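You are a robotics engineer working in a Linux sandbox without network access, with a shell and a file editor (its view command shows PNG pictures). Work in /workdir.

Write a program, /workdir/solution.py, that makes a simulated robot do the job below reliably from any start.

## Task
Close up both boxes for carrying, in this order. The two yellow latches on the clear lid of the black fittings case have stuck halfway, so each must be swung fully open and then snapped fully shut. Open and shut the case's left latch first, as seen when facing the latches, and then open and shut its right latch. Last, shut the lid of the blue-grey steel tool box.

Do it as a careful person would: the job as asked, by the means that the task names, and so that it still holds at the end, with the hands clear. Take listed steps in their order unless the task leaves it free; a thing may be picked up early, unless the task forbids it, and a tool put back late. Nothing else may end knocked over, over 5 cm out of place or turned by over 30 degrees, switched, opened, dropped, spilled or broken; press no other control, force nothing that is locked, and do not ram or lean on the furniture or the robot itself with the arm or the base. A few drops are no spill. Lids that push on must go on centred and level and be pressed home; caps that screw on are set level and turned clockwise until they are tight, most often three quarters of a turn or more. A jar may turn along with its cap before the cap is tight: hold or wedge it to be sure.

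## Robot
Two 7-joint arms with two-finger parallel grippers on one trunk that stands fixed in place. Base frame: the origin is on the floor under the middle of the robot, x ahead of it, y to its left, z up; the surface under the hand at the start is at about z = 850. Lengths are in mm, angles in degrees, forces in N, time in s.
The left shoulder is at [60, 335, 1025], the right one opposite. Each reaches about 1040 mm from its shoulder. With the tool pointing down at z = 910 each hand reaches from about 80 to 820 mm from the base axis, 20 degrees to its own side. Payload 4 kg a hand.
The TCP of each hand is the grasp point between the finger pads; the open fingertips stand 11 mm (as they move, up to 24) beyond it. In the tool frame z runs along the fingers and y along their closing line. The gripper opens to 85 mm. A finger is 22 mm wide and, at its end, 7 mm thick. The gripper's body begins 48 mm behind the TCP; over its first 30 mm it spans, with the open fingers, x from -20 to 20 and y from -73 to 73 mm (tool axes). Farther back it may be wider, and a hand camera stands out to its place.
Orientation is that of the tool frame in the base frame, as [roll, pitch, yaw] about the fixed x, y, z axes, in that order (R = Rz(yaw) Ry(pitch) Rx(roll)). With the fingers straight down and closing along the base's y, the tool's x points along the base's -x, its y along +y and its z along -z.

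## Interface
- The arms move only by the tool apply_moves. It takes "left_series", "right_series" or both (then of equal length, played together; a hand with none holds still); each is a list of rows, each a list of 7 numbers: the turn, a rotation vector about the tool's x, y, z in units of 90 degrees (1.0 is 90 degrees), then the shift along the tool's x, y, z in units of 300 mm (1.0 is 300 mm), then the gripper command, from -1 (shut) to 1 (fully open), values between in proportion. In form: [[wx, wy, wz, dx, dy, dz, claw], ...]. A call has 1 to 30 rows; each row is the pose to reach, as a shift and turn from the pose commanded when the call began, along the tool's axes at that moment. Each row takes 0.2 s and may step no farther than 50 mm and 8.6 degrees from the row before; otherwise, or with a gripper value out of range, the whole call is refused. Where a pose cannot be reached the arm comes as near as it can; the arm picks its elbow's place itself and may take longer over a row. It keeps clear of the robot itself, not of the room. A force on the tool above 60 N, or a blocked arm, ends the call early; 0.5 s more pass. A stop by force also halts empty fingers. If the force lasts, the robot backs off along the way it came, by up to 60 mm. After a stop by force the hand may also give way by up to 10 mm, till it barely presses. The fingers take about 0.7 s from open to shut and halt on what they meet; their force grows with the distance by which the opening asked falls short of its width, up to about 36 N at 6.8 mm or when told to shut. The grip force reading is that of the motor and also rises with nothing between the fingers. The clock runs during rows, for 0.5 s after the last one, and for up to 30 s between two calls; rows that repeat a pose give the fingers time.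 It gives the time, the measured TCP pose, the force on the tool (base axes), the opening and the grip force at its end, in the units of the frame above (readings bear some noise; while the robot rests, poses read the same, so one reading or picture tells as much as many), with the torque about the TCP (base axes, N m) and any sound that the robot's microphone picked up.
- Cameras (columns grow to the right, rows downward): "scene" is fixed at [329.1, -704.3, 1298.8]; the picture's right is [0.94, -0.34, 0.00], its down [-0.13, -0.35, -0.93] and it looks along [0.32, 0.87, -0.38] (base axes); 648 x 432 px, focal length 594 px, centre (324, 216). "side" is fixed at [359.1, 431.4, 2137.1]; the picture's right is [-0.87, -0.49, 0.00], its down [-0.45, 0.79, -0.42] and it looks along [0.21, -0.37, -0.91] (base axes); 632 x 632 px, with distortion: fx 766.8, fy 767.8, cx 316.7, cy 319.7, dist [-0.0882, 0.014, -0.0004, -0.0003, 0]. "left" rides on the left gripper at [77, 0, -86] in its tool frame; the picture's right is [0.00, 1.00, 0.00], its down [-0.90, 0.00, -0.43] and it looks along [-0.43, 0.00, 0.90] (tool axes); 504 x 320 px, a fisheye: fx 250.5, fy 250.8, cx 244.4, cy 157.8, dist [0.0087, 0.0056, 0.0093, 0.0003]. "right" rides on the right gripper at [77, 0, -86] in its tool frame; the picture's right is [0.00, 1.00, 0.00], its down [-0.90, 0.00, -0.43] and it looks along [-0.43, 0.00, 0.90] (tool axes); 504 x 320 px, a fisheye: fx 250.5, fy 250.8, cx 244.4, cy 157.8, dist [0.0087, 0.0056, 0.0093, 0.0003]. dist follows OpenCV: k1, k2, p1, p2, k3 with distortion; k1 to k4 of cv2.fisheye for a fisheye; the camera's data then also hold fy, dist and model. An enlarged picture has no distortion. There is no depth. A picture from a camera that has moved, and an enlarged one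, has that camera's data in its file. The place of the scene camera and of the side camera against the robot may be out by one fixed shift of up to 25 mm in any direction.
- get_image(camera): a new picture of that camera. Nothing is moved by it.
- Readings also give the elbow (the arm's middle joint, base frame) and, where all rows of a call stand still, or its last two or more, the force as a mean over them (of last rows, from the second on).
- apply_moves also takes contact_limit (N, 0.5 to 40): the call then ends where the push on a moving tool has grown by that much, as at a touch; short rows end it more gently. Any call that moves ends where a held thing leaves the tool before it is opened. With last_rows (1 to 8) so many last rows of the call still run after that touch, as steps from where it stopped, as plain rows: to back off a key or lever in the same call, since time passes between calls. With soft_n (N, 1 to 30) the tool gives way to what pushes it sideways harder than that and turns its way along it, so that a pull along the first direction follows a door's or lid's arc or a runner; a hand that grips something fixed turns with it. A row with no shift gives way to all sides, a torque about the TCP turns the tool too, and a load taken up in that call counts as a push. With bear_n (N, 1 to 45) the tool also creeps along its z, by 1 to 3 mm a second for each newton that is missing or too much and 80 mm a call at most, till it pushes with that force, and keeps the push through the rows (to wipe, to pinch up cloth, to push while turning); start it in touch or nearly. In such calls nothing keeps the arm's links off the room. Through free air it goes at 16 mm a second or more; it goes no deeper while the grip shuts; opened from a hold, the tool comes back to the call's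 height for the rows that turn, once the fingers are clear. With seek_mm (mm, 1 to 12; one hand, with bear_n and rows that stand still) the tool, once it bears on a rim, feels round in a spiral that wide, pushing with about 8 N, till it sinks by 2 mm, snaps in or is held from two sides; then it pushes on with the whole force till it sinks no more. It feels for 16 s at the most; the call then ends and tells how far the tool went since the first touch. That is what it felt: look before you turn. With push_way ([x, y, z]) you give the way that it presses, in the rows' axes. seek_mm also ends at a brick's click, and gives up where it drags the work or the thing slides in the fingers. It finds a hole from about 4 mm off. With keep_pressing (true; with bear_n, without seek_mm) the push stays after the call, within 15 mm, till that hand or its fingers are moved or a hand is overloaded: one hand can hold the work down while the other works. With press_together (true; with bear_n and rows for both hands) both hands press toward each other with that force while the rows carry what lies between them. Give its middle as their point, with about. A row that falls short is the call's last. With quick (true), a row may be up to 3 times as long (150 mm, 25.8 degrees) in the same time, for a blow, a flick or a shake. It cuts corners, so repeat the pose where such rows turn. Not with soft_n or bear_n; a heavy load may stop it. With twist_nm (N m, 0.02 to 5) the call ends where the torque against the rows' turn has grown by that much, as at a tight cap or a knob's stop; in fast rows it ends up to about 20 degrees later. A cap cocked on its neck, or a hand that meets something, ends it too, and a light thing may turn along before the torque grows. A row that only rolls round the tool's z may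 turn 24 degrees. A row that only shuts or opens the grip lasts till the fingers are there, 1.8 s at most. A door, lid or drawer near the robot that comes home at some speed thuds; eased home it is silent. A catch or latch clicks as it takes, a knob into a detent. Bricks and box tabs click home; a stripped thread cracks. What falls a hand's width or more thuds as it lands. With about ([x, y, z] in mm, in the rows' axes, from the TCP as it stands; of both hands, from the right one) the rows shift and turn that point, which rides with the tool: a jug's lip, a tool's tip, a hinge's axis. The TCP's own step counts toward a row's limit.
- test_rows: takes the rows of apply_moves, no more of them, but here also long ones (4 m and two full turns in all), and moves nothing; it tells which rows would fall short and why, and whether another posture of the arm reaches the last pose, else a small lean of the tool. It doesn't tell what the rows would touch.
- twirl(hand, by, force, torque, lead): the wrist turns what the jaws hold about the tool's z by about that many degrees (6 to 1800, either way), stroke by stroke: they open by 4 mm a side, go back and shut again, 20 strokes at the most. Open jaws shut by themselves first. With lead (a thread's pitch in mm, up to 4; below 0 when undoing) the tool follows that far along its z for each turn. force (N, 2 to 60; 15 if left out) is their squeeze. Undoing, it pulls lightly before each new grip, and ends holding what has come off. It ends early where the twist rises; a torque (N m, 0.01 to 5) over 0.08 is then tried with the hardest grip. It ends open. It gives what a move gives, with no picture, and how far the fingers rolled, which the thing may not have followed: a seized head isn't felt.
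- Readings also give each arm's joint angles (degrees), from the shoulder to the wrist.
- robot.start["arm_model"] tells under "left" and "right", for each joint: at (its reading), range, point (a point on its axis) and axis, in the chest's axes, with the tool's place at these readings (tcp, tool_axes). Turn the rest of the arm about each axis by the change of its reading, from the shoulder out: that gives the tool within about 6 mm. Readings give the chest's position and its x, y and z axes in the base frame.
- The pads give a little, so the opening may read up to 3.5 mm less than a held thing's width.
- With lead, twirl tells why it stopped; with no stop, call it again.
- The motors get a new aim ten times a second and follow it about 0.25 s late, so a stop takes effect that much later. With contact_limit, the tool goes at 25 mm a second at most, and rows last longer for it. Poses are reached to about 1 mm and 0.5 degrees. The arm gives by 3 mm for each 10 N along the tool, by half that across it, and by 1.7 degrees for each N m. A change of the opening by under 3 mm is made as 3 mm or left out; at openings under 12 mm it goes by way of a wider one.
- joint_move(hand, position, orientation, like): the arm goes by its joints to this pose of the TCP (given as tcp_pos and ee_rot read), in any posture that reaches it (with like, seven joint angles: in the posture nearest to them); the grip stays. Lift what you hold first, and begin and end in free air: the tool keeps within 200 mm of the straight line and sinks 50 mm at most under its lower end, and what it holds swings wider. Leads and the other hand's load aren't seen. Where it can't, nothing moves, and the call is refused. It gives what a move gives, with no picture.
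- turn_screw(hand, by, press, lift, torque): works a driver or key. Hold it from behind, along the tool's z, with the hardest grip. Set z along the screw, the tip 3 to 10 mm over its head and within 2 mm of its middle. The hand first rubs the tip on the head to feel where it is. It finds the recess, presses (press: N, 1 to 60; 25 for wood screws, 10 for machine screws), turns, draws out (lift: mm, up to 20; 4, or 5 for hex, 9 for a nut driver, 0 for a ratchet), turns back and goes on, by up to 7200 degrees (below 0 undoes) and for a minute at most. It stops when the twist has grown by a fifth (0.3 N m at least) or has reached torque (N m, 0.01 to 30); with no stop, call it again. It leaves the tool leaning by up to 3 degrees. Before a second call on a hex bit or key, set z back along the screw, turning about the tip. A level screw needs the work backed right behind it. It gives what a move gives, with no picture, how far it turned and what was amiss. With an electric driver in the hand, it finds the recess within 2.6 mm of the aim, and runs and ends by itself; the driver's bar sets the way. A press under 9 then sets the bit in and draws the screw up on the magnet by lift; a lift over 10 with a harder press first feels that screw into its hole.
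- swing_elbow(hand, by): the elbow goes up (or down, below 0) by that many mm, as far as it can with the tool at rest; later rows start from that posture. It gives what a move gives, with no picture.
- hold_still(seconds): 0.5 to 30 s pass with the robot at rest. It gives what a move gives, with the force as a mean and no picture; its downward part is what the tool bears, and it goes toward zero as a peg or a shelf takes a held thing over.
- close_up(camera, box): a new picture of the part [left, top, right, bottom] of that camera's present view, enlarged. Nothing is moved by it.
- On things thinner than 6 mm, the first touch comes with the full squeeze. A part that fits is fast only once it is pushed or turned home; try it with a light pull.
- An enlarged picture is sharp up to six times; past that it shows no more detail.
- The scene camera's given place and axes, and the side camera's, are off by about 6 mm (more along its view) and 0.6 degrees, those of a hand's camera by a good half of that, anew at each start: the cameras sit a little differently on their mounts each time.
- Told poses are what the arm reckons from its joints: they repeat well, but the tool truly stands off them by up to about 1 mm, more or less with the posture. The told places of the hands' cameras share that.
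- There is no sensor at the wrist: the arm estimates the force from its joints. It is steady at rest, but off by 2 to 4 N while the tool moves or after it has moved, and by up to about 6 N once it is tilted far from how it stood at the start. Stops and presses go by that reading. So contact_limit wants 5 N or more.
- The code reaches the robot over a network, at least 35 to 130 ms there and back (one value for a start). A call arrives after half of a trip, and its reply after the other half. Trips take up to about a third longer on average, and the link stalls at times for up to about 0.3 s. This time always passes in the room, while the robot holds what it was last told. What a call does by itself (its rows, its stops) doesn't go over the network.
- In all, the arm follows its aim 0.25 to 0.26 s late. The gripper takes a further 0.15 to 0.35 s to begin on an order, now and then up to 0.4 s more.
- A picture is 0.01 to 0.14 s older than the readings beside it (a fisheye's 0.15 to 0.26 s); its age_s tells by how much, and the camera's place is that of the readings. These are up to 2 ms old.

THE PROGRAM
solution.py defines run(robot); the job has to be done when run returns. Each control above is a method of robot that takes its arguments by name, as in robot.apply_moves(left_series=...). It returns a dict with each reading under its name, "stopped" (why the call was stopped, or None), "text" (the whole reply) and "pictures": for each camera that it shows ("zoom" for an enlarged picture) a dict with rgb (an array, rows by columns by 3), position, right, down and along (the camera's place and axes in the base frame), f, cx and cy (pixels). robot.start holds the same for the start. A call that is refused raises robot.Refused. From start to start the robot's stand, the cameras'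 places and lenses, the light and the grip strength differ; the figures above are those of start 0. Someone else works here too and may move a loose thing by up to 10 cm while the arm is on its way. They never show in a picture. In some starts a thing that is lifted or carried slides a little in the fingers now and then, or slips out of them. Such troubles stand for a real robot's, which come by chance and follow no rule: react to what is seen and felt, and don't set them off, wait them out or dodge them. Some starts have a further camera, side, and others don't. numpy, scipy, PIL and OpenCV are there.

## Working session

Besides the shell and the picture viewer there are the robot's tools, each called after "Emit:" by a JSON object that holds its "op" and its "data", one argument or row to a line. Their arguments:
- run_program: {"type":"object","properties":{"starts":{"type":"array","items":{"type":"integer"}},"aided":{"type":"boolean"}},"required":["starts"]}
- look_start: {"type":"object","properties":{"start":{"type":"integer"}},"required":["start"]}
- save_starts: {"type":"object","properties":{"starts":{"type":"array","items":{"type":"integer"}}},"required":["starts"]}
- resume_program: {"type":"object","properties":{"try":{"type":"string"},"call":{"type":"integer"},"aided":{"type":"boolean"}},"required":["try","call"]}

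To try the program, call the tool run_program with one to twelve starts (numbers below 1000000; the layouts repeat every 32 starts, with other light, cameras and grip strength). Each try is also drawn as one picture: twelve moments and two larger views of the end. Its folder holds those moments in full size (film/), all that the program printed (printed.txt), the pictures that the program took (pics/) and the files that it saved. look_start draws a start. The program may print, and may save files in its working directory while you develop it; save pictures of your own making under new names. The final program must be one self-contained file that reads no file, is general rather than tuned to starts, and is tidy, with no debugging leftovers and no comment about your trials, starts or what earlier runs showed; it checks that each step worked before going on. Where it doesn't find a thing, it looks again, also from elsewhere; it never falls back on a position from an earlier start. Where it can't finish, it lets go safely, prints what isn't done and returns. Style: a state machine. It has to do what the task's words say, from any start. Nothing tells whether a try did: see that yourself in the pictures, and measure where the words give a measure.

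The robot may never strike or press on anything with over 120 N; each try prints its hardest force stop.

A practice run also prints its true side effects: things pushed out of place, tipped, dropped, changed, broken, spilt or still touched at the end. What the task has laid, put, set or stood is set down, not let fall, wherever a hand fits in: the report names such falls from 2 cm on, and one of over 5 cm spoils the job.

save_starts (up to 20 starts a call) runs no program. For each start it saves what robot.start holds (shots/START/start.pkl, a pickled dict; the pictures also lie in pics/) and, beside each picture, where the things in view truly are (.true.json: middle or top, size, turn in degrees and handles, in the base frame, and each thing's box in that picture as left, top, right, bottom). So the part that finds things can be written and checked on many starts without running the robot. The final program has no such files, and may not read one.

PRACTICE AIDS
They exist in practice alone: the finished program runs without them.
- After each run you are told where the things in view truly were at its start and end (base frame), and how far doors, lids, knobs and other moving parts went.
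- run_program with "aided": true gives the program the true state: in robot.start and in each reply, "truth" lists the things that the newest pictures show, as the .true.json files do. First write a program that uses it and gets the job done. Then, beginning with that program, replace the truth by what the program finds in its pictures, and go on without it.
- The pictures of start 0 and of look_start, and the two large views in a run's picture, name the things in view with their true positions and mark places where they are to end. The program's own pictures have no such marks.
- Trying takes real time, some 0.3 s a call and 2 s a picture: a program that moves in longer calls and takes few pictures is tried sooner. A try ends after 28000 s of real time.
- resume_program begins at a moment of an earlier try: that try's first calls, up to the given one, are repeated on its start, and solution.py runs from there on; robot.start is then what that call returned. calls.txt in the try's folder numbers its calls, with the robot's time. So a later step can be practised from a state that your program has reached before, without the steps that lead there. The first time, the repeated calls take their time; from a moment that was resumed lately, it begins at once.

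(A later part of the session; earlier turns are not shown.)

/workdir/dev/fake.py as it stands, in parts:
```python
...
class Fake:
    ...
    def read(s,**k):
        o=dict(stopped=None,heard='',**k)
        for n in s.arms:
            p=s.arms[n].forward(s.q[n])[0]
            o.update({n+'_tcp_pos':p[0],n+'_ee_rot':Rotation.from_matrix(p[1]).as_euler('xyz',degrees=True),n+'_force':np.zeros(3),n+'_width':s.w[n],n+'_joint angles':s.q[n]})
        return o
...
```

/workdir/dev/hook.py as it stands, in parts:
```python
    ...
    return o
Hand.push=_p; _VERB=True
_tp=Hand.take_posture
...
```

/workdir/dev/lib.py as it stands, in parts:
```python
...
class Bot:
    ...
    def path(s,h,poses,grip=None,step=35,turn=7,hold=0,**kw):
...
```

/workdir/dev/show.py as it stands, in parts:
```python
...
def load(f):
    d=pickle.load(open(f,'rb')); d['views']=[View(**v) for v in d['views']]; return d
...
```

```bash
cd /workdir; OMP_NUM_THREADS=1 timeout 560 python3 dev/fake.py moved 20 2>&1 | cut -c1-300
```

```text
 0 (650, 2) (-65, -75) (-12, 99) t 272 jm r:findl:10 r:measl:3 r:go_tr:5 r:findl:4 l:lowel:5 views 444444343/10011110 arms=22(shut) arms_jm=244(go_t) case=41(shut) ease=0(meas) lid=29(lowe) lid_jm=74(lowe) z_jm=1040(find)
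        fell short right [532. -70. 998.] [  86.   39.   83.  101.  135.  -52. -171.]
      measure latch: the right hand did not get through
        fell short right [ 501.  -80. 1072.] [  93.   36.   90.   99.  140.  -57. -175.]
        fell short right [ 501.  -80. 1072.] [  93.   36.   90.   99.  140.  -57. -175.]
        fell short right [ 501.  -80. 1072.] [  93.   36.   90.   99.  140.  -57. -175.]
 1 (650, -48) (96, 25) (99, 10) t 235 jm r:findl:4 r:measl:4 l:lowel:5 views 444444343/21102201 arms=23(shut) arms_jm=304(meas) case=19(shut) ease=4(meas) lid=29(lowe) lid_jm=74(lowe) z_jm=1187(lowe)
 2 (550, -48) (38, -92) (85, -52) t 270 jm r:findl:3 r:measr:5 r:findl:4 l:lowel:6 l:measl:15 views 444444343/11120000 arms=24(shut) arms_jm=213(meas) case=41(shut) ease=4(find) lid=29(lowe) lid_jm=74(lowe) z_jm=1180(find)
        fell short right [ 373. -249. 1200.] [-53.   6. -75.  80.   6.  95. 159.]
 3 (600, -98) (-78, -62) (-12, -99) t 273 jm l:findl:4 r:findl:4 r:go_tr:4 l:shutr:5 r:findl:4 l:measl:18 views 444444343/11211100 arms=24(shut) arms_jm=134(meas) case=41(shut) ease=-13(find) lid=29(lowe) lid_jm=134(meas) z_jm=1200(go_t)
 4 (600, -48) (-96, -27) (91, -39) t 269 jm r:go_tl:3 r:go_tr:5 r:measr:10 r:findl:5 l:lowel:5 views 444444343/11122202 arms=22(shut) arms_jm=271(go_t) case=41(shut) ease=-21(find) lid=29(lowe) lid_jm=74(lowe) z_jm=1187(lowe)
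 5 (650, 2) (40, -91) (99, 1) t 232 jm r:findl:3 l:measl:4 l:lowel:5 views 444444343/20010000 arms=23(shut) arms_jm=368(meas) case=29(shut) ease=4(meas) lid=29(lowe) lid_jm=74(lowe) z_jm=1187(lowe)
 6 (650, -48) (62, -78) (97, 20) t 233 jm r:findl:3 l:measl:4 l:lowel:5 views 444444343/21000001 arms=24(shut) arms_jm=338(meas) case=19(shut) ease=6(meas) lid=29(lowe) lid_jm=74(lowe) z_jm=1187(lowe)
 7 (550, -48) (-12, -99) (45, 89) t 227 jm r:findl:3 r:go_tr:4 r:findl:4 views 444444343/11111101 arms=24(shut) arms_jm=303(go_t) case=41(shut) ease=-8(find) lid=29(lowe) lid_jm=479(go_t) z_jm=1200(find)
 8 (600, -98) (65, -75) (-96, -25) t 251 jm l:shutr:6 r:findl:3 l:findl:3 l:measl:11 views 444444343/11100002 arms=24(shut) arms_jm=190(shut) case=19(shut) ease=6(meas) lid=29(lowe) lid_jm=86(find) z_jm=1054(meas)
        fell short left [ 535.  125. 1090.] [  72.    7.   53.  132. -160.   16.  123.]
        fell short left [ 532.  126. 1090.] [  72.    7.   53.  132. -160.   16.  123.]
 9 (600, -48) (-30, 95) (-88, 46) t 280 jm r:findl:3 r:measl:3 r:go_tr:6 r:measr:10 r:findl:4 l:measl:10 l:lowel:4 views 444344343/222002200 arms=20(shut) arms_jm=171(go_t) case=41(shut) ease=1(find) lid=29(lowe) lid_jm=74(lowe) z_jm=1184(find)
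10 (650, 2) (98, 17) (71, 70) t 237 jm l:findl:3 l:openl:5 l:findl:3 views 444444343/10002200 arms=86(shut) arms_jm=222(find) case=29(shut) ease=8(find) lid=29(lowe) lid_jm=204(find) z_jm=1200(find)
11 (650, -48) (-47, -87) (-60, -79) t 252 jm r:findl:3 r:go_tr:5 r:findl:4 l:lowel:6 l:measl:7 views 444444343/11000000 arms=24(shut) arms_jm=309(go_t) case=41(shut) ease=5(meas) lid=29(lowe) lid_jm=74(lowe) z_jm=1187(lowe)
12 (550, -48) (-74, -66) (-74, 66) t 292 jm r:findl:3 r:go_tr:4 r:measr:10 r:findl:4 l:measl:20 l:lowel:3 views 444444343/11222200 arms=23(shut) arms_jm=253(meas) case=41(shut) ease=-21(find) lid=29(lowe) lid_jm=74(lowe) z_jm=1186(find)
13 (600, -98) (99, -1) (99, -12) t 224 jm l:lowel:6 views 444444343/00000002 arms=23(shut) arms_jm=470(lowe) case=29(shut) ease=12(find) lid=29(lowe) lid_jm=74(lowe) z_jm=1187(lowe)
14 (600, -48) (-39, -91) (-58, -81) t 230 jm r:findl:3 r:go_tr:5 r:findl:4 views 444444343/11111100 arms=23(shut) arms_jm=305(go_t) case=41(shut) ease=-3(find) lid=36(lowe) lid_jm=299(go_t) z_jm=1200(go_t)
15 (650, 2) (-37, -92) (-76, 64) t 230 jm r:openr:4 r:findl:4 views 444444343/00020002 arms=23(shut) arms_jm=499(open) case=41(shut) ease=4(meas) lid=29(lowe) lid_jm=714(open) z_jm=1200(find)
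16 (650, -48) (66, 75) (-17, -98) t 257 jm r:findl:4 r:go_tl:3 r:openl:3 l:lowel:6 l:measl:10 views 444444343/22212200 arms=22(shut) arms_jm=202(meas) case=29(shut) ease=2(find) lid=6(shut) lid_jm=74(lowe) z_jm=1187(lowe)
17 (550, -48) (-98, -15) (-36, 92) t 304 jm r:findl:3 r:go_tr:7 r:measr:10 r:openr:4 r:shutr:5 r:findl:4 l:measl:17 views 444333343/11122222200 arms=-22(shut) arms_jm=227(meas) case=41(shut) ease=-31(find) lid=29(lowe) lid_jm=134(meas) z_jm=1167(meas)
        fell short right [ 394. -361. 1200.] [-120.  -15.  -97.   79.  171.  -96. -151.]
18 (600, -98) (-99, 8) (76, -63) t 288 jm r:go_tr:5 r:measr:11 r:findl:5 l:lowel:6 l:measl:10 views 444444343/11022200 arms=22(shut) arms_jm=197(meas) case=41(shut) ease=-21(find) lid=29(lowe) lid_jm=74(lowe) z_jm=1187(lowe)
19 (600, -48) (91, -40) (-62, 77) t 223 jm l:measl:4 views 444444343/00000000 arms=23(shut) arms_jm=381(meas) case=29(shut) ease=11(find) lid=29(lowe) lid_jm=269(meas) z_jm=1206(meas)
```

```bash
cd /workdir; sed -i 's/^Hand.push=_p; _VERB=True/Hand.push=_p; _VERB=False/' dev/hook.py; cat dev/main.py dev/hook.py > solution.py
```

```text
(no output)
```

Emit:
{"op": "run_program", "data": {
  "starts": [34,41,35],
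  "aided": true
}}

```text
start 34: the program ran to its end; ended at 376 s after 163 calls; force stops 0; side effects: none; picture: runs/023_start34/film.png
truly, at the start (base frame, mm): left case latch middle [538.0, -46.0, 919.0], turned to 40.0 degrees (shut 0.0, open 80.0); right case latch middle [536.0, -350.0, 919.0], turned to 40.0 degrees (shut 0.0, open 80.0); tool box lid middle [674.0, 310.0, 1018.0], turned to 105.0 degrees (shut 0.0, open 105.0); 22x18 mm reducing cross middle [607.0, -309.0, 891.0], turned -126.0 degrees; 22 mm equal cross middle [603.0, -389.0, 889.0], turned -73.0 degrees; 22x18 mm reducing cross middle [603.0, -319.0, 868.0], turned -52.0 degrees; 18x22x22 mm reducing tee middle [619.0, -248.0, 865.0], turned -103.0 degrees; cardboard strip middle [524.0, -92.0, 851.0], turned -77.0 degrees; 22x18 mm reducing cross middle [609.0, -390.0, 865.0], turned -43.0 degrees; 22x15x22 mm reducing tee middle [617.0, -136.0, 884.0], turned -69.0 degrees; 22 mm straight coupling middle [664.0, -270.0, 885.0], turned -90.0 degrees; 22x18x22 mm reducing tee middle [608.0, 0.0, 889.0], turned -169.0 degrees; 22x15x22 mm reducing tee middle [589.0, -68.0, 893.0], turned -128.0 degrees; 15x22x15 mm reducing tee middle [621.0, -144.0, 864.0], turned -93.0 degrees; 22 mm equal tee middle [597.0, -37.0, 871.0], turned -88.0 degrees; 22x15 mm reducing elbow middle [675.0, -191.0, 885.0], turned 1.0 degrees
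truly, at the end (base frame, mm): left case latch middle [545.0, -47.0, 913.0], turned to -0.0 degrees (shut 0.0, open 80.0); right case latch middle [543.0, -348.0, 913.0], turned to -0.0 degrees (shut 0.0, open 80.0); tool box lid middle [678.0, 177.0, 918.0], turned to -0.0 degrees (shut 0.0, open 105.0); crimp button middle [656.0, 460.0, 926.0], slid to -0.0 (shut 0.0, open 3.0); 22 mm equal cross middle [603.0, -388.0, 889.0], turned -74.0 degrees; stop end middle [516.0, 383.0, 873.0], turned 30.0 degrees; stop end middle [513.0, 421.0, 873.0], turned -10.0 degrees; 22x18 mm reducing cross middle [607.0, -309.0, 890.0], turned -125.0 degrees; pipe stub middle [515.0, 590.0, 913.0], turned -135.0 degrees; stop end middle [516.0, 459.0, 873.0], turned -50.0 degrees; right crimper jaw middle [710.0, 492.0, 938.0], slid to 0.0 (shut 0.0, open 15.0); stop end middle [513.0, 497.0, 873.0], turned -90.0 degrees; stop end tray middle [515.0, 440.0, 858.0], turned -88.0 degrees; 22x18 mm reducing cross middle [609.0, -390.0, 865.0], turned -43.0 degrees; 22x18 mm reducing cross middle [604.0, -318.0, 867.0], turned -52.0 degrees; 22x15 mm pipe reducer middle [700.0, -419.0, 886.0], turned -169.0 degrees
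truly, parts that move: left case latch turns from 0 (shut) to 80 (open) degrees: 40 at the start, -0 to 80 on the way, -0 at the end; right case latch turns from 0 (shut) to 80 (open) degrees: 40 at the start, -0 to 80 on the way, -0 at the end; tool box lid turns from 0 (shut) to 105 (open) degrees: 105 at the start, -0 to 105 on the way, -0 at the end; crimp button slides from 0 (shut) to 3 (open) mm: -0 at the start, -0 to -0 on the way, -0 at the end; right crimper jaw slides from 0 (shut) to 15 (open) mm: 0 at the start, 0 to 0 on the way, 0 at the end; crimper power switch turns from 0 (shut) to 60 (open) degrees: 0 at the start, 0 to 0 on the way, 0 at the end; left crimper jaw slides from 0 (shut) to 15 (open) mm: 0 at the start, 0 to 0 on the way, 0 at the end; case lid turns from 0 (shut) to 186 (open) degrees: -0 at the start, -0 to -0 on the way, -0 at the end
clear_hands left t 0
find_case left t 0
go_to_latch left t 13.4
measure_latch left t 18.3
   fit_latch right 4 [551.7 -48.2 925.4] hd -10.7 ang 39.3 ERR [ 1.7 -0.2  0.4] true 40.0 mount [ 4.  -0.   1.6] rough off [ 0.1  7.  -0.4] cpu 5
open_latch left t 28.6
measure_latch left t 55.0
   fit_latch right 4 [551.7 -48.4 925.2] hd -10.7 ang 79.3 ERR [ 1.7 -0.4  0.2] true 79.8 mount [4.4 0.  2.2] rough off [-0.   0.2  0.2] cpu 7
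shut_latch left t 66.3
   [apply_moves 98.7]  | click
measure_latch left t 107.9
   fit_latch right 4 [551.5 -48.2 924.4] hd -10.6 ang 0.1 ERR [ 1.5 -0.2 -0.6] true -0.0 mount [4.5 0.3 1.8] rough off [ 0.2 -0.2  0.8] cpu 8
go_to_latch right t 118.3
measure_latch right t 136.2
   fit_latch right 4 [ 549.5 -348.5  925.4] hd 9.8 ang 38.9 ERR [ 1.5 -1.5  0.4] true 39.5 mount [ 4.7 -0.1  1.7] rough off [ 1.3  6.5 -0.4] cpu 5
open_latch right t 145.0
measure_latch right t 169.8
   fit_latch right 4 [ 550.  -348.4  926.3] hd 9.8 ang 79.3 ERR [ 2.  -1.4  1.3] true 79.9 mount [ 4.8 -0.4  1.6] rough off [-0.4 -0.1 -0.9] cpu 8
shut_latch right t 180.0
   [apply_moves 215.0]  | click
measure_latch right t 225.4
   fit_latch right 4 [ 549.9 -348.6  924.6] hd 9.7 ang 0.1 ERR [ 1.9 -1.6 -0.4] true -0.0 mount [ 4.9 -0.2  1.5] rough off [0.1 0.2 1.7] cpu 9
find_box lid t 234.3
     uneasy right t246 [156.  33. 155. 131.  28.  17. -59.] elbow [-142. -220. 1378.] -8
     posture right [ 500. -400. 1240.] [156.  33. 155. 131.  28.  17. -59.] [ 26.  -9.  43.  90. -17.  63.  37.]
measure_box lid t 263.1
   fit_tool_box left 3 [676.4 281.4 917.4] hd 1.3 ang 104.7 ERR [-0.6  0.4  0.4] true 105.0 mount [-0.1 -1.4 -6. ] rough off [ 0.1  4.8 -5.6] cpu 2
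lower_lid lid t 277.4
     posture left [ 580.1  382.4 1200. ] [ -95.   54. -109.  100.   16.   48.   40.] [-34.  22.  10. 108. -92.  89.  44.]
   fit_tool_box left 4 [676.4 282.1 916.9] hd 1.4 ang 104.9 ERR [-0.6  1.1 -0.1] true 105.0 mount [-0.5 -1.8 -6.3] rough off [-0.1 -0.7  0.6] cpu 2
measure_box lid t 335.6
     posture left [ 488.7  138.4 1206.1] [  88.  -15.   47.   96. -136.  -63.  130.] [ 59.   8.   3.  93.  56.  78. -94.]
   fit_tool_box left 3 [676.7 281.1 918.2] hd 1.6 ang 0.3 ERR [-0.3  0.1  1.2] true -0.0 mount [-0.7 -2.  -6.2] rough off [-0.3  1.  -1.3] cpu 2
Both latches were swung open and snapped shut, and the tool box's lid is shut.

start 41: the program ran to its end; ended at 360 s after 162 calls; force stops 0; side effects: none; picture: runs/023_start41/film.png
truly, at the start (base frame, mm): left case latch middle [588.0, -46.0, 919.0], turned to 40.0 degrees (shut 0.0, open 80.0); right case latch middle [586.0, -350.0, 919.0], turned to 40.0 degrees (shut 0.0, open 80.0); tool box lid middle [724.0, 310.0, 1018.0], turned to 105.0 degrees (shut 0.0, open 105.0); 22x18 mm reducing cross middle [657.0, -309.0, 891.0], turned -126.0 degrees; cardboard strip middle [574.0, -92.0, 851.0], turned -77.0 degrees; 22x18 mm reducing cross middle [653.0, -319.0, 868.0], turned -52.0 degrees; 18x22x22 mm reducing tee middle [669.0, -248.0, 865.0], turned -103.0 degrees; 22x15x22 mm reducing tee middle [667.0, -136.0, 884.0], turned -69.0 degrees; 22 mm equal cross middle [653.0, -389.0, 889.0], turned -73.0 degrees; 22x15x22 mm reducing tee middle [639.0, -68.0, 893.0], turned -128.0 degrees; 15x22x15 mm reducing tee middle [671.0, -144.0, 864.0], turned -93.0 degrees; 15x18x22 mm reducing tee middle [647.0, -91.0, 866.0], turned 96.0 degrees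; 22x18 mm reducing cross middle [659.0, -390.0, 865.0], turned -43.0 degrees; 22 mm straight coupling middle [714.0, -270.0, 885.0], turned -90.0 degrees; 22 mm equal tee middle [647.0, -37.0, 871.0], turned -88.0 degrees; 22x15 mm reducing elbow middle [725.0, -191.0, 885.0], turned 1.0 degrees
truly, at the end (base frame, mm): left case latch middle [594.0, -48.0, 913.0], turned to -0.0 degrees (shut 0.0, open 80.0); right case latch middle [593.0, -350.0, 913.0], turned to -0.0 degrees (shut 0.0, open 80.0); tool box lid middle [728.0, 176.0, 918.0], turned to -0.0 degrees (shut 0.0, open 105.0); stop end middle [563.0, 421.0, 873.0], turned -10.0 degrees; crimp button middle [706.0, 460.0, 926.0], slid to -0.0 (shut 0.0, open 3.0); stop end middle [566.0, 383.0, 873.0], turned 30.0 degrees; 22 mm equal cross middle [653.0, -389.0, 889.0], turned -74.0 degrees; pipe stub middle [565.0, 590.0, 913.0], turned -135.0 degrees; stop end middle [566.0, 459.0, 873.0], turned -50.0 degrees; stop end middle [563.0, 497.0, 873.0], turned -90.0 degrees; 22x18 mm reducing cross middle [657.0, -310.0, 890.0], turned -125.0 degrees; stop end tray middle [565.0, 440.0, 858.0], turned -88.0 degrees; pipe stub middle [565.0, 630.0, 913.0], turned -120.0 degrees; 22x18 mm reducing cross middle [659.0, -391.0, 865.0], turned -43.0 degrees; right crimper jaw middle [760.0, 492.0, 938.0], slid to 0.0 (shut 0.0, open 15.0); 22x18 mm reducing cross middle [654.0, -319.0, 867.0], turned -52.0 degrees
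truly, parts that move: left case latch turns from 0 (shut) to 80 (open) degrees: 40 at the start, -0 to 80 on the way, -0 at the end; right case latch turns from 0 (shut) to 80 (open) degrees: 40 at the start, -0 to 80 on the way, -0 at the end; tool box lid turns from 0 (shut) to 105 (open) degrees: 105 at the start, -0 to 105 on the way, -0 at the end; crimp button slides from 0 (shut) to 3 (open) mm: -0 at the start, -0 to -0 on the way, -0 at the end; right crimper jaw slides from 0 (shut) to 15 (open) mm: 0 at the start, 0 to 0 on the way, 0 at the end; crimper power switch turns from 0 (shut) to 60 (open) degrees: 0 at the start, 0 to 0 on the way, 0 at the end; left crimper jaw slides from 0 (shut) to 15 (open) mm: 0 at the start, 0 to 0 on the way, 0 at the end; case lid turns from 0 (shut) to 186 (open) degrees: -0 at the start, -0 to -0 on the way, -0 at the end
clear_hands left t 0
find_case left t 0
     posture right [ 470. -220. 1200.] [ -80.   21. -124.   87.   24.   93.  139.] [ 63. -13.  27. 101.  33.  59. -45.]
go_to_latch left t 23.0
measure_latch left t 27.3
     uneasy right t29 [  98.   40.   58.  116.   51.   19. -110.] elbow [  31.  -58. 1344.] -0
   fit_latch right 4 [600.3 -49.  925.2] hd -10.0 ang 39.1 ERR [ 0.3 -1.   0.2] true 40.0 mount [-5.3  3.1  2.7] rough off [ 1.5 -6.  -0.2] cpu 6
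open_latch left t 36.0
measure_latch left t 62.9
   fit_latch right 4 [600.5 -49.3 925.4] hd -10.0 ang 79.2 ERR [ 1.5 -0.3  0.4] true 79.8 mount [-5.5  2.8  3.3] rough off [-0.2  0.3 -0.3] cpu 6
shut_latch left t 73.9
   [apply_moves 106.1]  | click
measure_latch left t 115.7
   fit_latch right 4 [600.4 -49.4 924. ] hd -10.0 ang 0.1 ERR [ 1.4 -0.4 -1. ] true -0.0 mount [-5.5  3.2  2.8] rough off [0.1 0.1 1.4] cpu 6
go_to_latch right t 125.8
measure_latch right t 139.5
   fit_latch right 4 [ 598.9 -348.8  925.2] hd 10.4 ang 38.9 ERR [ 0.9 -0.8  0.2] true 39.7 mount [-5.5  3.1  2.7] rough off [ 4.7 -7.2 -0.2] cpu 5
open_latch right t 148.1
measure_latch right t 174.1
   fit_latch right 4 [ 599.4 -349.2  926.1] hd 10.5 ang 79.4 ERR [ 1.4 -0.2  1.1] true 79.9 mount [-5.5  2.9  2.7] rough off [-0.5  0.4 -0.9] cpu 10
shut_latch right t 184.0
   [apply_moves 221.5]  | click
measure_latch right t 232.1
   fit_latch right 4 [ 599.4 -349.4  924.7] hd 10.4 ang 0.0 ERR [ 1.4 -0.4 -0.3] true -0.0 mount [-5.4  3.1  2.7] rough off [-0.   0.3  1.4] cpu 9
find_box lid t 241.3
     posture right [ 500. -400. 1240.] [150.  23. 149. 124.  30.  18. -58.] [ 26.  -9.  43.  90. -17.  63.  37.]
measure_box lid t 269.1
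   fit_tool_box left 3 [726.9 281.5 918.2] hd 1.7 ang 105.1 ERR [-0.1  0.5  1.2] true 105.0 mount [-0.1 -0.8  2.6] rough off [-0.7  2.7 -0.5] cpu 2
lower_lid lid t 283.1
     posture left [ 630.6  382.7 1200. ] [ -84.   57. -110.   93.   28.   50.   31.] [-42.  26.  -7. 101. -92.  78.  42.]
   fit_tool_box left 4 [726.9 281.7 916.8] hd 1.6 ang 105.0 ERR [-0.1  0.7 -0.2] true 105.0 mount [-0.4 -0.2  4. ] rough off [-0.  -0.1  1.4] cpu 2
measure_box lid t 341.2
   fit_tool_box left 3 [726.8 280.1 918.2] hd 1.8 ang -0.1 ERR [-0.2 -0.9  1.2] true -0.0 mount [-0.4 -0.3  4. ] rough off [ 0.1  1.6 -1.4] cpu 2
Both latches were swung open and snapped shut, and the tool box's lid is shut.

start 35: the program ran to its end; ended at 389 s after 167 calls; force stops 0; side effects: none; picture: runs/023_start35/film.png
truly, at the start (base frame, mm): left case latch middle [588.0, -96.0, 919.0], turned to 40.0 degrees (shut 0.0, open 80.0); right case latch middle [586.0, -400.0, 919.0], turned to 40.0 degrees (shut 0.0, open 80.0); tool box lid middle [724.0, 260.0, 1018.0], turned to 105.0 degrees (shut 0.0, open 105.0); 22x18x22 mm reducing tee middle [658.0, -50.0, 889.0], turned -169.0 degrees; 18 mm straight coupling middle [639.0, -38.0, 863.0], turned -161.0 degrees; pliers middle [686.0, 107.0, 862.0], turned 2.0 degrees; marker pen middle [680.0, 59.0, 863.0], turned 2.0 degrees; 22x15x22 mm reducing tee middle [639.0, -118.0, 893.0], turned -128.0 degrees; 22 mm equal tee middle [647.0, -87.0, 871.0], turned -88.0 degrees; stop end middle [566.0, 333.0, 873.0], turned 30.0 degrees; cardboard strip middle [574.0, -142.0, 851.0], turned -77.0 degrees; steel tool box middle [730.0, 129.0, 883.0], turned -88.0 degrees; 22x15x18 mm reducing tee middle [681.0,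 -112.0, 878.0], turned -90.0 degrees; 18 mm equal elbow middle [731.0, -40.0, 881.0], turned -1.0 degrees; adjustable spanner middle [710.0, 184.0, 862.0], turned 1.0 degrees; 15x18x22 mm reducing tee middle [647.0, -141.0, 866.0], turned 96.0 degrees
truly, at the end (base frame, mm): left case latch middle [594.0, -97.0, 913.0], turned to -0.0 degrees (shut 0.0, open 80.0); right case latch middle [592.0, -398.0, 913.0], turned to -0.0 degrees (shut 0.0, open 80.0); tool box lid middle [728.0, 126.0, 918.0], turned to -0.0 degrees (shut 0.0, open 105.0); pipe stub middle [565.0, 540.0, 913.0], turned -135.0 degrees; crimp button middle [706.0, 410.0, 926.0], slid to -0.0 (shut 0.0, open 3.0); pipe stub middle [565.0, 580.0, 913.0], turned -120.0 degrees; stop end middle [566.0, 409.0, 873.0], turned -50.0 degrees; stop end middle [563.0, 371.0, 873.0], turned -10.0 degrees; stop end middle [563.0, 447.0, 873.0], turned -90.0 degrees; 22x18 mm reducing cross middle [657.0, -359.0, 890.0], turned -125.0 degrees; 22 mm equal cross middle [653.0, -438.0, 889.0], turned -74.0 degrees; stop end middle [566.0, 333.0, 873.0], turned 30.0 degrees; stop end tray middle [565.0, 390.0, 858.0], turned -88.0 degrees; pipe stub middle [565.0, 620.0, 913.0], turned -105.0 degrees; right crimper jaw middle [760.0, 442.0, 938.0], slid to 0.0 (shut 0.0, open 15.0); 22x18 mm reducing cross middle [653.0, -369.0, 867.0], turned -52.0 degrees
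truly, parts that move: left case latch turns from 0 (shut) to 80 (open) degrees: 40 at the start, -0 to 80 on the way, -0 at the end; right case latch turns from 0 (shut) to 80 (open) degrees: 40 at the start, -0 to 80 on the way, -0 at the end; tool box lid turns from 0 (shut) to 105 (open) degrees: 105 at the start, -0 to 105 on the way, -0 at the end; crimp button slides from 0 (shut) to 3 (open) mm: -0 at the start, -0 to -0 on the way, -0 at the end; right crimper jaw slides from 0 (shut) to 15 (open) mm: 0 at the start, 0 to 0 on the way, 0 at the end; crimper power switch turns from 0 (shut) to 60 (open) degrees: 0 at the start, 0 to 0 on the way, 0 at the end; left crimper jaw slides from 0 (shut) to 15 (open) mm: 0 at the start, 0 to 0 on the way, 0 at the end; case lid turns from 0 (shut) to 186 (open) degrees: -0 at the start, -0 to -0 on the way, -0 at the end
clear_hands left t 0
find_case left t 0
go_to_latch left t 14.6
measure_latch left t 19.2
   fit_latch right 4 [598.4 -98.2 925.3] hd -10.6 ang 39.8 ERR [-1.6 -0.2  0.3] true 40.0 mount [ 1.1 -1.2  0.9] rough off [-3.6  3.1 -0.3] cpu 5
open_latch left t 29.3
measure_latch left t 56.0
   fit_latch right 4 [598.1 -98.4 925.3] hd -10.5 ang 79.8 ERR [-0.9 -0.4  0.3] true 80.0 mount [ 1.3 -1.2  1.3] rough off [ 0.3  0.2 -0. ] cpu 7
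shut_latch left t 67.1
   [apply_moves 101.4]  | click
measure_latch left t 111.3
   fit_latch right 4 [597.9 -98.2 924.1] hd -10.5 ang 0.4 ERR [-1.1 -0.2 -0.9] true -0.0 mount [ 1.  -0.7  1. ] rough off [ 0.2 -0.2  1.2] cpu 8
go_to_latch right t 122.5
     posture right [ 496.9 -399.4 1200. ] [  56.   17.   -1.   77.   50.   80. -116.] [-52. -16. -20. 114. -52.  42.  71.]
measure_latch right t 153.2
   fit_latch right 4 [ 596.4 -397.5  925. ] hd 9.9 ang 39.5 ERR [-1.6  0.5 -0. ] true 39.7 mount [ 1.  -0.8  0.8] rough off [-2.8  3.9  0. ] cpu 6
open_latch right t 163.9
measure_latch right t 189.2
   fit_latch right 4 [ 596.6 -397.2  925.3] hd 9.9 ang 79.9 ERR [-0.4 -0.2  0.3] true 79.9 mount [ 0.9 -1.   1. ] rough off [-0.2 -0.4 -0.3] cpu 9
shut_latch right t 200.6
   [apply_moves 236.9]  | click
measure_latch right t 247.7
   fit_latch right 4 [ 596.5 -397.6  924.4] hd 9.9 ang 0.3 ERR [-0.5  0.4 -0.6] true -0.0 mount [ 1.  -0.7  0.9] rough off [0.1 0.4 0.9] cpu 8
find_box lid t 257.9
     posture right [ 500. -400. 1240.] [-12. -18. -19. 124.  61.  24. -86.] [-19.  -5.   6.  89. -27.  66.  45.]
measure_box lid t 285.0
   fit_tool_box left 3 [723.8 231.1 916.9] hd 1.3 ang 105.1 ERR [-3.2  0.1 -0.1] true 105.0 mount [-1.1 -1.5 -3.4] rough off [ 1.5  1.8 -5.4] cpu 2
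lower_lid lid t 299.0
     posture left [ 627.7  333.3 1200. ] [-102.   21. -101.  105.  -23.   35.   54.] [ -20.   23.   16.  107. -100.   84.   43.]
   fit_tool_box left 4 [723.5 231.4 915.8] hd 1.4 ang 105.2 ERR [-3.5  0.4 -1.2] true 105.0 mount [-1.3 -1.  -3. ] rough off [ 0.3 -0.3  1.1] cpu 2
measure_box lid t 356.5
     posture left [ 558.6  177.3 1238. ] [  42.    1.   30.  116. -134.   12.  104.] [ 36.   1.   7.  87.  26.  54. -39.]
   fit_tool_box left 3 [723.9 230.2 917.6] hd 1.6 ang 0.3 ERR [-3.1 -0.8  0.6] true -0.0 mount [-1.3 -1.5 -2.7] rough off [-0.4  1.2 -1.8] cpu 2
Both latches were swung open and snapped shut, and the tool box's lid is shut.
```

View /workdir/runs/023_start34/film.png

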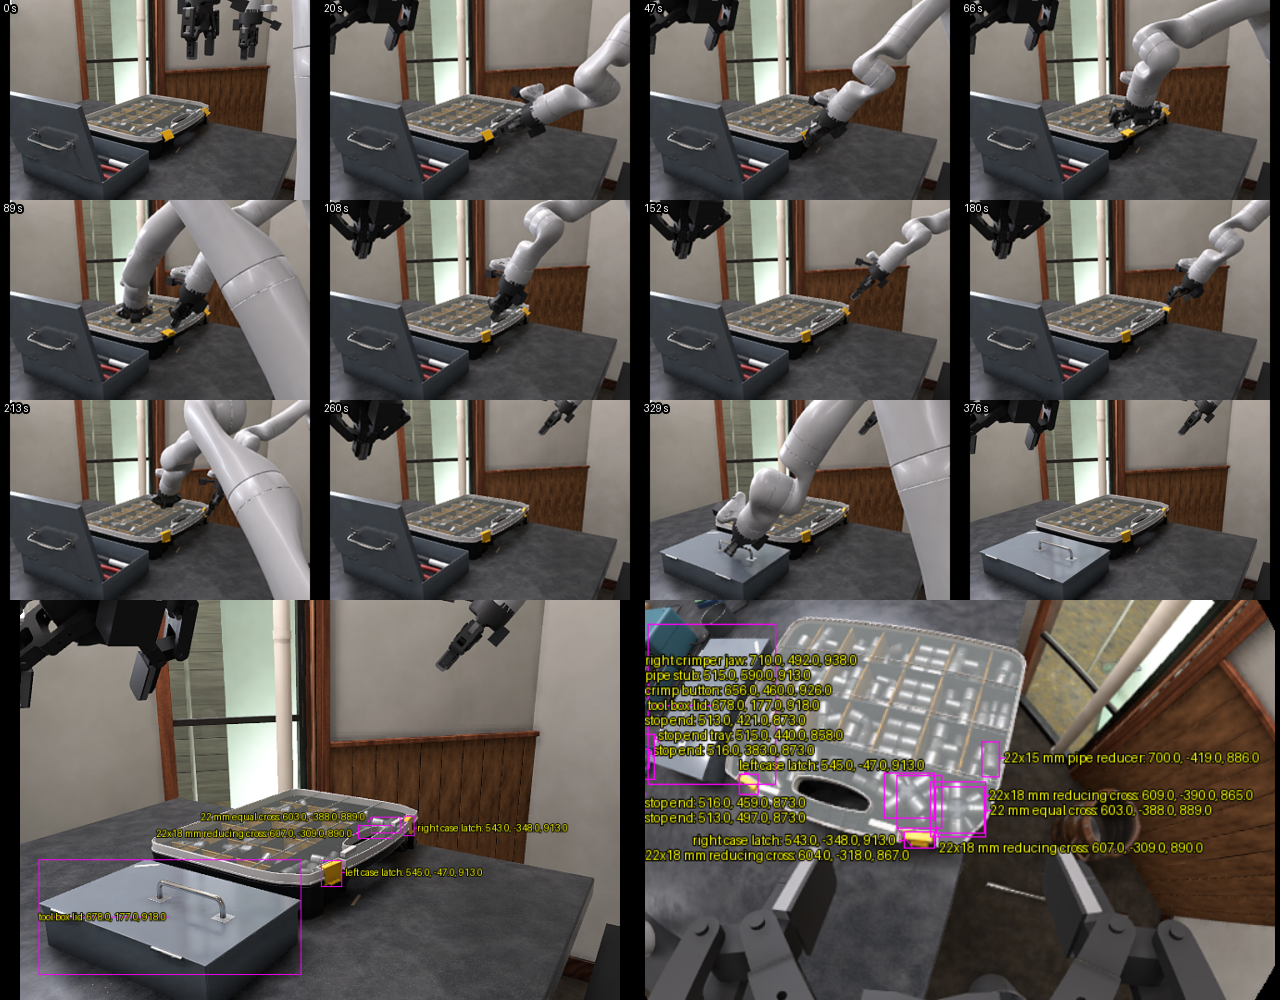

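```bash
cd /workdir; python3 - <<'EOF'
import pickle,sys,numpy as np
sys.path.insert(0,'dev')
np.set_printoptions(precision=0,suppress=True,linewidth=200)
J=pickle.load(open('runs/023_start34/joints.pkl','rb'))
for n,t,q0,t0,poses,o,q1,pose in J:
    if n=='right' and 110<t<265 and (abs(q1-q0).max()>8): print(n,t,o,q0,'->',q1,pose[0])
EOF
```

```text
right 113.0 True [  84.   28.   24.  117.   70.   44. -130.] -> [ 37.   9.   2. 124.  43.  11. -51.] [479. -73. 990.]
right 115.7 True [ 37.   9.   2. 124.  43.  11. -51.] -> [ 37.  25.  -4.  83.  15.  63. -57.] [ 506.  -40. 1011.]
right 118.3 True [ 37.  25.  -4.  83.  15.  63. -57.] -> [  65.   40.   13.   74.   32.   78. -110.] [493.   1. 990.]
right 131.4 True [  65.   40.   13.   74.   32.   78. -110.] -> [  74.   19.   16.   74.   42.   82. -117.] [ 472.  -16. 1198.]
right 136.2 True [  74.   19.   16.   74.   42.   82. -117.] -> [101. -41.  75. 125.  64.  50. -46.] [ 486. -353.  992.]
right 137.9 True [101. -41.  75. 125.  64.  50. -46.] -> [ 90. -37.  76. 140.  90.  30. -68.] [ 472. -355.  979.]
right 140.2 True [ 90. -37.  76. 140.  90.  30. -68.] -> [ 97. -68.  66. 121.  66.  60. -10.] [ 489. -380.  985.]
right 142.4 True [ 97. -68.  66. 121.  66.  60. -10.] -> [118. -46.  81. 105.  54.  73. -37.] [ 507. -349. 1004.]
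right 145.0 True [118. -46.  81. 105.  54.  73. -37.] -> [ 133.  -14.  104.  132.   75.   45. -108.] [ 480. -316.  982.]
right 152.4 True [ 133.  -14.  104.  132.   75.   45. -108.] -> [ 94. -41.  73. 132.  77.  40. -56.] [ 495. -358. 1000.]
right 156.1 True [ 94. -41.  73. 132.  77.  40. -56.] -> [103. -45.  87. 139. 102.  38. -76.] [ 495. -357.  934.]
right 165.1 True [109. -49.  92. 138. 108.  41. -80.] -> [138. -52. 103.  87.  47.  88. -27.] [ 515. -354.  944.]
right 172.6 True [138. -48. 100.  80.  44.  96. -24.] -> [ 85. -32.  79. 139.  87.  21. -64.] [ 470. -362.  979.]
right 175.0 True [ 85. -32.  79. 139.  87.  21. -64.] -> [ 95. -66.  69. 121.  62.  56.  -6.] [ 487. -387.  985.]
right 177.2 True [ 95. -66.  69. 121.  62.  56.  -6.] -> [116. -42.  84. 105.  51.  70. -33.] [ 505. -356. 1004.]
right 180.0 True [116. -42.  84. 105.  51.  70. -33.] -> [ 135.   -9.  111.  132.   74.   38. -106.] [ 478. -322.  982.]
right 191.1 True [ 135.   -9.  111.  132.   74.   38. -106.] -> [107. -39.  81. 115.  54.  56. -36.] [ 504. -356. 1002.]
right 210.7 True [109. -40.  84. 117.  58.  53. -38.] -> [116. -42.  95. 120.  66.  46. -45.] [ 518. -353.  927.]
right 216.6 True [117. -43.  97. 121.  68.  45. -46.] -> [108. -40.  82. 114.  54.  56. -36.] [ 508. -355. 1002.]
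right 227.2 True [108. -40.  82. 114.  54.  56. -36.] -> [ 85. -35.  74. 138.  82.  27. -60.] [ 470. -361.  990.]
right 229.4 True [ 85. -35.  74. 138.  82.  27. -60.] -> [ 96. -67.  66. 120.  62.  60.  -7.] [ 486. -387.  995.]
right 231.6 True [ 96. -67.  66. 120.  62.  60.  -7.] -> [116. -43.  82. 104.  51.  73. -33.] [ 505. -356. 1014.]
right 234.3 True [116. -43.  82. 104.  51.  73. -33.] -> [ 128.   -9.  103.  131.   70.   40. -102.] [ 478. -322.  993.]
right 246.3 True [ 128.   -9.  103.  131.   70.   40. -102.] -> [156.  33. 155. 131.  28.  17. -59.] [ 440. -323. 1201.]
```

```bash
cd /workdir; python3 - <<'EOF'
import ast,re
src=open('dev/main.py').read(); t=ast.parse(src)
names=set()
for n in ast.walk(t):
    if isinstance(n,(ast.FunctionDef,ast.ClassDef)): names.add(n.name)
    if isinstance(n,ast.Name) and isinstance(n.ctx,ast.Store): names.add(n.id)
    if isinstance(n,ast.Attribute) and isinstance(n.ctx,ast.Store): names.add(n.attr)
    if isinstance(n,ast.alias): names.add(n.asname or n.name)
print([n for n in names if len(re.findall(r'\b'+n+r'\b',src))<2])
for f in ast.walk(t):
    if isinstance(f,ast.FunctionDef):
        st={n.id for n in ast.walk(f) if isinstance(n,ast.Name) and isinstance(n.ctx,ast.Store)}|{a.arg for a in f.args.args}
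        ld={n.id for n in ast.walk(f) if isinstance(n,ast.Name) and isinstance(n.ctx,ast.Load)}
        if st-ld-{'_','self'}: print(f.name,st-ld)
EOF
sed -n '/^class Hand/,$p' dev/main.py | sed -n '50,420p'
```

```text
[]
        if not unhindered or distance > 6.0 or angle > 3.0:
            self.target = self.pose
            raise Trouble(f"the {self.name} hand did not get through")

    def trim(self, pose):
        """Take out what the hand still stands off a pose."""
        for _ in range(2):
            if gap(self.pose, pose)[0] > 0.8:
                self.push([(self.target[0] + pose[0] - self.pose[0], self.target[1])], rest=1)

    def grip(self, opening):
        self.opening = opening
        self.push([self.target], rest=5)

    def lean_on(self, pose, force):
        """Touch down at a pose and build up a force on what is there, as far as the arm's give allows."""
        unloaded = self.reading("force")
        self.push([(pose[0] + 4.0 * unit(force), pose[1])], step=2.0)
        for _ in range(8):
            missing = force + self.reading("force") - unloaded
            if np.linalg.norm(missing) < 2.0 or gap(self.pose, self.target)[0] > 20.0:
                break
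            shift = np.clip(missing * self.GIVE, -5.0, 5.0)
            if gap(self.pose, pose)[0] > 10.0 or not self.push([(self.target[0] + shift, self.target[1])]):
                break
        if (unloaded - self.reading("force")) @ unit(force) < np.linalg.norm(force) / 2:
            raise Trouble(f"the {self.name} hand found nothing to press on")

    def press_until_click(self, way):
        """Press on in small steps, with a bounded travel and force."""
        for _ in range(15):
            if self.clicked or np.linalg.norm(self.reading("force")) > 45.0:
                break
            if not self.push([(self.target[0] + 2.0 * way, self.target[1])]):
                break

    def let_go(self):
        """Loosen the grip and draw back along the fingers."""
        if self.pose[0][2] < TRAVEL_Z - 70.0:
            if self.opening == 0.0 and self.width > 3.0:
                self.grip(min(self.width + 14.0, FULL_OPENING))
            self.push([backed(self.target, 50.0)], step=15.0)

    def lifted(self, pose):
        """The pose swung up about the shoulder to the travelling height, which leaves elbow and wrist as they are."""
        shoulder = self.arm.points[1]
        out = pose[0] - shoulder
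        now, wanted = np.degrees(np.arcsin(np.array([out[2], TRAVEL_Z - shoulder[2]]) / np.linalg.norm(out)))
        swing = turn(unit(np.cross(out, UP)), max(wanted - now, 0.0))
        return shoulder + swing @ out, swing @ pose[1]

    def rise(self):
        if self.target[0][2] < TRAVEL_Z - 20.0:
            self.push([self.lifted(self.target)])
            self.target = self.pose

    def can_follow(self, poses, ease):
        return self.arm.ease_along(self.reading("joint angles"), poses) >= ease

    def best_posture(self, poses):
        return self.arm.best_posture(poses, self.reading("joint angles"))

    def swing(self, pose, joints):
        angles = Rotation.from_matrix(pose[1]).as_euler("xyz", degrees=True)
        self.reply = self.robot.joint_move(hand=self.name, position=pose[0].tolist(),
                                           orientation=angles.tolist(), like=joints.tolist())
        self.target = self.pose
        if self.reply["stopped"] or gap(self.pose, pose)[0] > 15.0:
            raise Trouble(f"the {self.name} arm was stopped while changing its posture")

    def take_posture(self, pose, joints):
        """Swing the arm into another posture, high above the bench."""
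        self.rise()
        for waypoint in self.arm.route(self.reading("joint angles"), joints)[:-1]:
            with suppress(self.robot.Refused):
                self.swing(self.arm.forward(waypoint)[0], waypoint)
        self.swing(pose, joints)

    def prepare(self, paths):
        """Choose the first path that is easily followed, in another posture if need be; gives its index."""
        for index, path in enumerate(paths):
            if self.can_follow(path, self.EASY):
                return index
        plans = [self.best_posture([self.lifted(path[0]), *path]) for path in paths]
        index = max(range(len(paths)), key=lambda i: min(plans[i][0], 2 * self.EASY))
        if plans[index][0] < self.POSSIBLE:
            raise OutOfReach(f"it is out of the {self.name} arm's reach")
        self.take_posture(self.lifted(paths[index][0]), plans[index][1])
        return index

    def travel(self, pose):
        """Go to a pose above the bench's things by way of the travelling height."""
        self.rise()
        path = [self.lifted(pose), pose]
        self.prepare([path])
        self.move(path, rest=2)

    def look(self):
        self.lens = View.of(self.robot.get_image(camera=self.name)["pictures"][self.name])
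        return self.lens

    def look_closely(self, point, radius):
        """An enlarged picture of what lies within the radius round a point."""
        at, axes = self.pose
        camera = replace(self.lens or self.look(), position=at + axes @ CAMERA_AT, axes=CAMERA_AXES @ axes.T)
        pixel, half = camera.corrected(self.mount).project(point), radius / camera.mm_per_pixel(point)
        box = np.clip([pixel - half, pixel + half], 0, camera.rgb.shape[1::-1]).astype(int)
        reply = self.robot.close_up(camera=self.name, box=box.ravel().tolist())
        return View.of(reply["pictures"]["zoom"])

    def look_round(self, tours, point, radius):
        """Enlarged pictures of a point, each from the widest view that leaves the rest of a tour in reach."""
        try:
            sure = tours[self.prepare(tours)]
        except OutOfReach:
            if len(tours[0]) == 2:
                raise
            return self.look_round([tour[1:] for tour in tours], point, radius)
        views = []
        for index, choices in enumerate(zip(*tours)):
            reached = (pose for pose in choices if self.can_follow([pose, *sure[index + 1:]], 2 * self.POSSIBLE))
            self.move([next(reached, sure[index])], rest=2)
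            views.append(self.look_closely(point, radius))
        return views


# ---------------------------------------------------------------- the job

class Job:
    """The state machine. Each state does one step and names the next state."""

    LATCH_OPEN, LATCH_SHUT, LID_SHUT = LATCH_TRAVEL - 4.0, 3.5, 1.5     # angles that count as done
    VISITS = {"open_latch": 4, "shut_latch": 4, "lower_lid": 4}         # for each part; other states 12
    PINCH_DIPS, PUSH_DIPS, LID_SLANTS = (50.0, 42.0, 60.0, 34.0, 70.0), (60.0, 66.0, 52.0), (45.0, 55.0, 35.0)

    def __init__(self, robot):
        self.robot = robot
        self.hands = {name: Hand(robot, name) for name in ("left", "right")}
        self.hand = self.hands["right"]
        self.to_do = [("left", "open"), ("left", "shut"), ("right", "open"), ("right", "shut"), ("lid", "shut")]
        self.latches, self.box, self.views_of_box = {}, None, []
        self.visits = Counter()

    @property
    def part(self):
        return self.to_do[0][0]

    @property
    def helper(self):
        return next(hand for hand in self.hands.values() if hand is not self.hand)

    def run(self):
        state = "clear_hands"
        while self.to_do:
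            self.visits[state, self.part] += 1
            if self.visits[state, self.part] > self.VISITS.get(state, 12):
                break
            try:
                state = getattr(self, state)()
            except (Trouble, self.robot.Refused) as trouble:
                print(f"{state.replace('_', ' ')}: {trouble}")
                self.hand.let_go()
                self.release_case()
                state = "clear_hands"
        for hand in self.hands.values():
            self.park(hand)
        for part, goal in self.to_do:
            print("Not done:", goal, "the", "tool box's lid" if part == "lid" else f"{part} latch")
        if not self.to_do:
            print("Both latches were swung open and snapped shut, and the tool box's lid is shut.")

    def park(self, hand):
        try:
            pose = np.array([500.0, 400.0 * hand.arm.side, TRAVEL_Z + 40.0]), aim(-15.0 * hand.arm.side, 50.0)
            if gap(hand.pose, pose)[0] > 10.0:
                hand.travel(pose)
        except (Trouble, self.robot.Refused) as trouble:
            print(f"parking: {trouble}")

    def work_with(self, name):
        """Make this the working hand, with the other one out of its way."""
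        self.hand = self.hands[name]
        self.park(self.helper)
        return self.hand

    def survey(self, hand, lookouts, find):
        """Look from one place after another, beginning with a new one each time, until find succeeds."""
        first = self.visits["survey", self.part] % len(lookouts)
        self.visits["survey", self.part] += 1
        hand.rise()
        hand.opening = FULL_OPENING
        for x, y, dip in lookouts[first:] + lookouts[:first]:
            hand.travel((np.array([x, y, TRAVEL_Z]), aim(0.0, dip)))
            found = find(hand.look())
            if found is not None:
                return found
        raise Trouble("it was not seen from any side")

    # The states.

    def clear_hands(self):
        for hand in self.hands.values():
            if hand.target[0][2] < BENCH_Z + 250.0:
                hand.rise()
        return "find_box" if self.part == "lid" else "find_case"

    def find_case(self):
        hand = self.work_with("right")
        lookouts = [(470.0, -220.0, 50.0), (420.0, -120.0, 50.0), (520.0, -320.0, 45.0), (520.0, -50.0, 40.0)]
        self.latches = self.survey(hand, lookouts, lambda view: find_latch_pair(view.corrected(hand.mount)))
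        return "go_to_latch"

    def go_to_latch(self):
        latch = self.latches[self.part]
        paths = [opening_path(replace(latch, angle=LATCH_TRAVEL / 2), dip)[::5] for dip in self.PINCH_DIPS]
        ease = {name: min(Hand.EASY, max(self.hands[name].best_posture(path)[0] for path in paths))
                for name in ("right", "left")}
        self.work_with(max(ease, key=ease.get)).travel(latch_view(latch))
        return "measure_latch"

    def measure_latch(self):
        hand, latch = self.hand, self.latches[self.part]
        hand.opening = FULL_OPENING
        views = hand.look_round(latch_tours(latch), latch.point(LATCH_MIDDLE), 48.0)
        latch = self.latches[self.part] = fit_latch(hand, views, latch)
        if self.to_do[0][1] == "open":
            if latch.angle < self.LATCH_OPEN:
                return "open_latch"
            self.to_do.pop(0)
        if latch.angle > self.LATCH_SHUT:
            return "shut_latch"
        self.to_do.pop(0)
        return "find_box" if self.part == "lid" else "go_to_latch"

    def come_to_latch(self, paths, opening):
        """Bring the fingers near the start of one of the paths, and give that path."""
        hand, latch = self.hand, self.latches[self.part]
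        ways = [way_out(latch, path[0], 25.0)[::-1] + path + way_out(latch, path[-1]) for path in paths]
        index = hand.prepare(ways)
        above, before = ways[index][:2]
        hand.opening = opening
        hand.move([above], rest=3)
        hand.move([before], rest=2, contact_limit=12.0)
        hand.trim(before)
        return paths[index]

    def check_latch(self):
        hand, latch = self.hand, self.latches[self.part]
        if not latch_is_there(hand.look_closely(latch.point(LATCH_MIDDLE), 40.0).corrected(hand.mount), latch):
            raise Trouble("the latch has moved")

    def hold_case(self):
        """Hold the case down and draw it against the coming push, so that it neither slides nor jolts."""
        helper, latch = self.helper, self.latches[self.part]
        poses = holding_poses(latch, self.hands[self.part].arm.side, helper.arm.side)
        ways_in = [[helper.lifted(pose), raised(pose, pose[0][2] + 12.0)] for pose in poses]
        index = helper.prepare(ways_in)
        helper.opening = 0.0
        helper.move(ways_in[index], rest=2)
        helper.lean_on(poses[index], 6.0 * latch.outward - 19.0 * UP)

    def release_case(self):
        helper = self.helper
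        if helper.pose[0][2] < BENCH_Z + 150.0:
            helper.push([helper.pose, raised(helper.pose, helper.pose[0][2] + 15.0)], step=5.0)
        self.park(helper)

    def leave_latch(self):
        self.hand.push(way_out(self.latches[self.part], self.hand.target), step=20.0)

    def open_latch(self):
        hand = self.hand
        path = self.come_to_latch([opening_path(self.latches[self.part], dip) for dip in self.PINCH_DIPS], 56.0)
        self.check_latch()
        hand.move(path[:1], step=4.0, rest=1, contact_limit=9.0)
        hand.trim(path[0])
        hand.grip(0.0)
        if not 20.0 < hand.width < 46.0:
            raise Trouble("the fingers missed the latch")
        hand.push(path[1:], rest=2, contact_limit=25.0)
        hand.grip(58.0)
        self.leave_latch()
        return "measure_latch"

    def shut_latch(self):
        hand, latch = self.hand, self.latches[self.part]
        path = self.come_to_latch([closing_path(latch, dip) for dip in self.PUSH_DIPS], 0.0)
        with suppress(OutOfReach):
            self.hold_case()
        self.check_latch()
        hand.clicked = False
        hand.push(path, step=4.0, contact_limit=20.0)
        hand.press_until_click(-0.33 * latch.outward - 0.94 * UP)
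        self.leave_latch()
        self.release_case()
        return "measure_latch"

    def find_box(self):
        hand = self.work_with("left")
        lookouts = [(500.0, 180.0, 42.0), (480.0, 290.0, 45.0), (500.0, 60.0, 42.0), (420.0, 200.0, 50.0)]
        self.box = self.survey(hand, lookouts, lambda view: find_tool_box(hand, view))
        return "measure_box"

    def measure_box(self):
        hand = self.hand
        hand.opening = FULL_OPENING
        hand.travel(box_view(self.box))
        self.views_of_box = hand.look_round(box_tours(self.box), self.box.point(BOX_MIDDLE, 0.0), 240.0)
        self.box = fit_tool_box(hand, self.views_of_box, self.box)
        if self.box.angle > self.LID_SHUT:
            return "lower_lid"
        self.to_do.pop(0)
        return "done"

    def lower_lid(self):
        hand, box = self.hand, self.box
        paths = [lid_path(box, slant) for slant in self.LID_SLANTS]
        ways_in = [[raised(backed(path[0], 55.0), box.hinge[2] + 270.0), backed(path[0], 55.0)] for path in paths]
        index = hand.prepare([way_in + path for way_in, path in zip(ways_in, paths)])
        slant, (above, before) = self.LID_SLANTS[index], ways_in[index]
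        hand.opening = 30.0
        hand.move([above], rest=2)
        hand.move([before], rest=2, contact_limit=12.0)
        hand.trim(before)
        box = self.box = fit_tool_box(hand, [*self.views_of_box, hand.look().above_fingers()], box)
        path = lid_path(box, slant)
        hand.move(path[:1], step=4.0, rest=1, contact_limit=9.0)
        hand.trim(path[0])
        hand.grip(0.0)
        if not 2.0 < hand.width < 14.0:
            raise Trouble("the fingers missed the handle")
        if not hand.push(path[1:], contact_limit=30.0):
            raise Trouble("the lid did not come down with the hand")
        hand.push([lid_pose(box, -4.0, slant)], step=0.4, contact_limit=12.0)
        hand.grip(22.0)
        hand.push([backed(hand.target, 50.0)], step=15.0)
        return "measure_box"


def run(robot):
    Job(robot).run()
```

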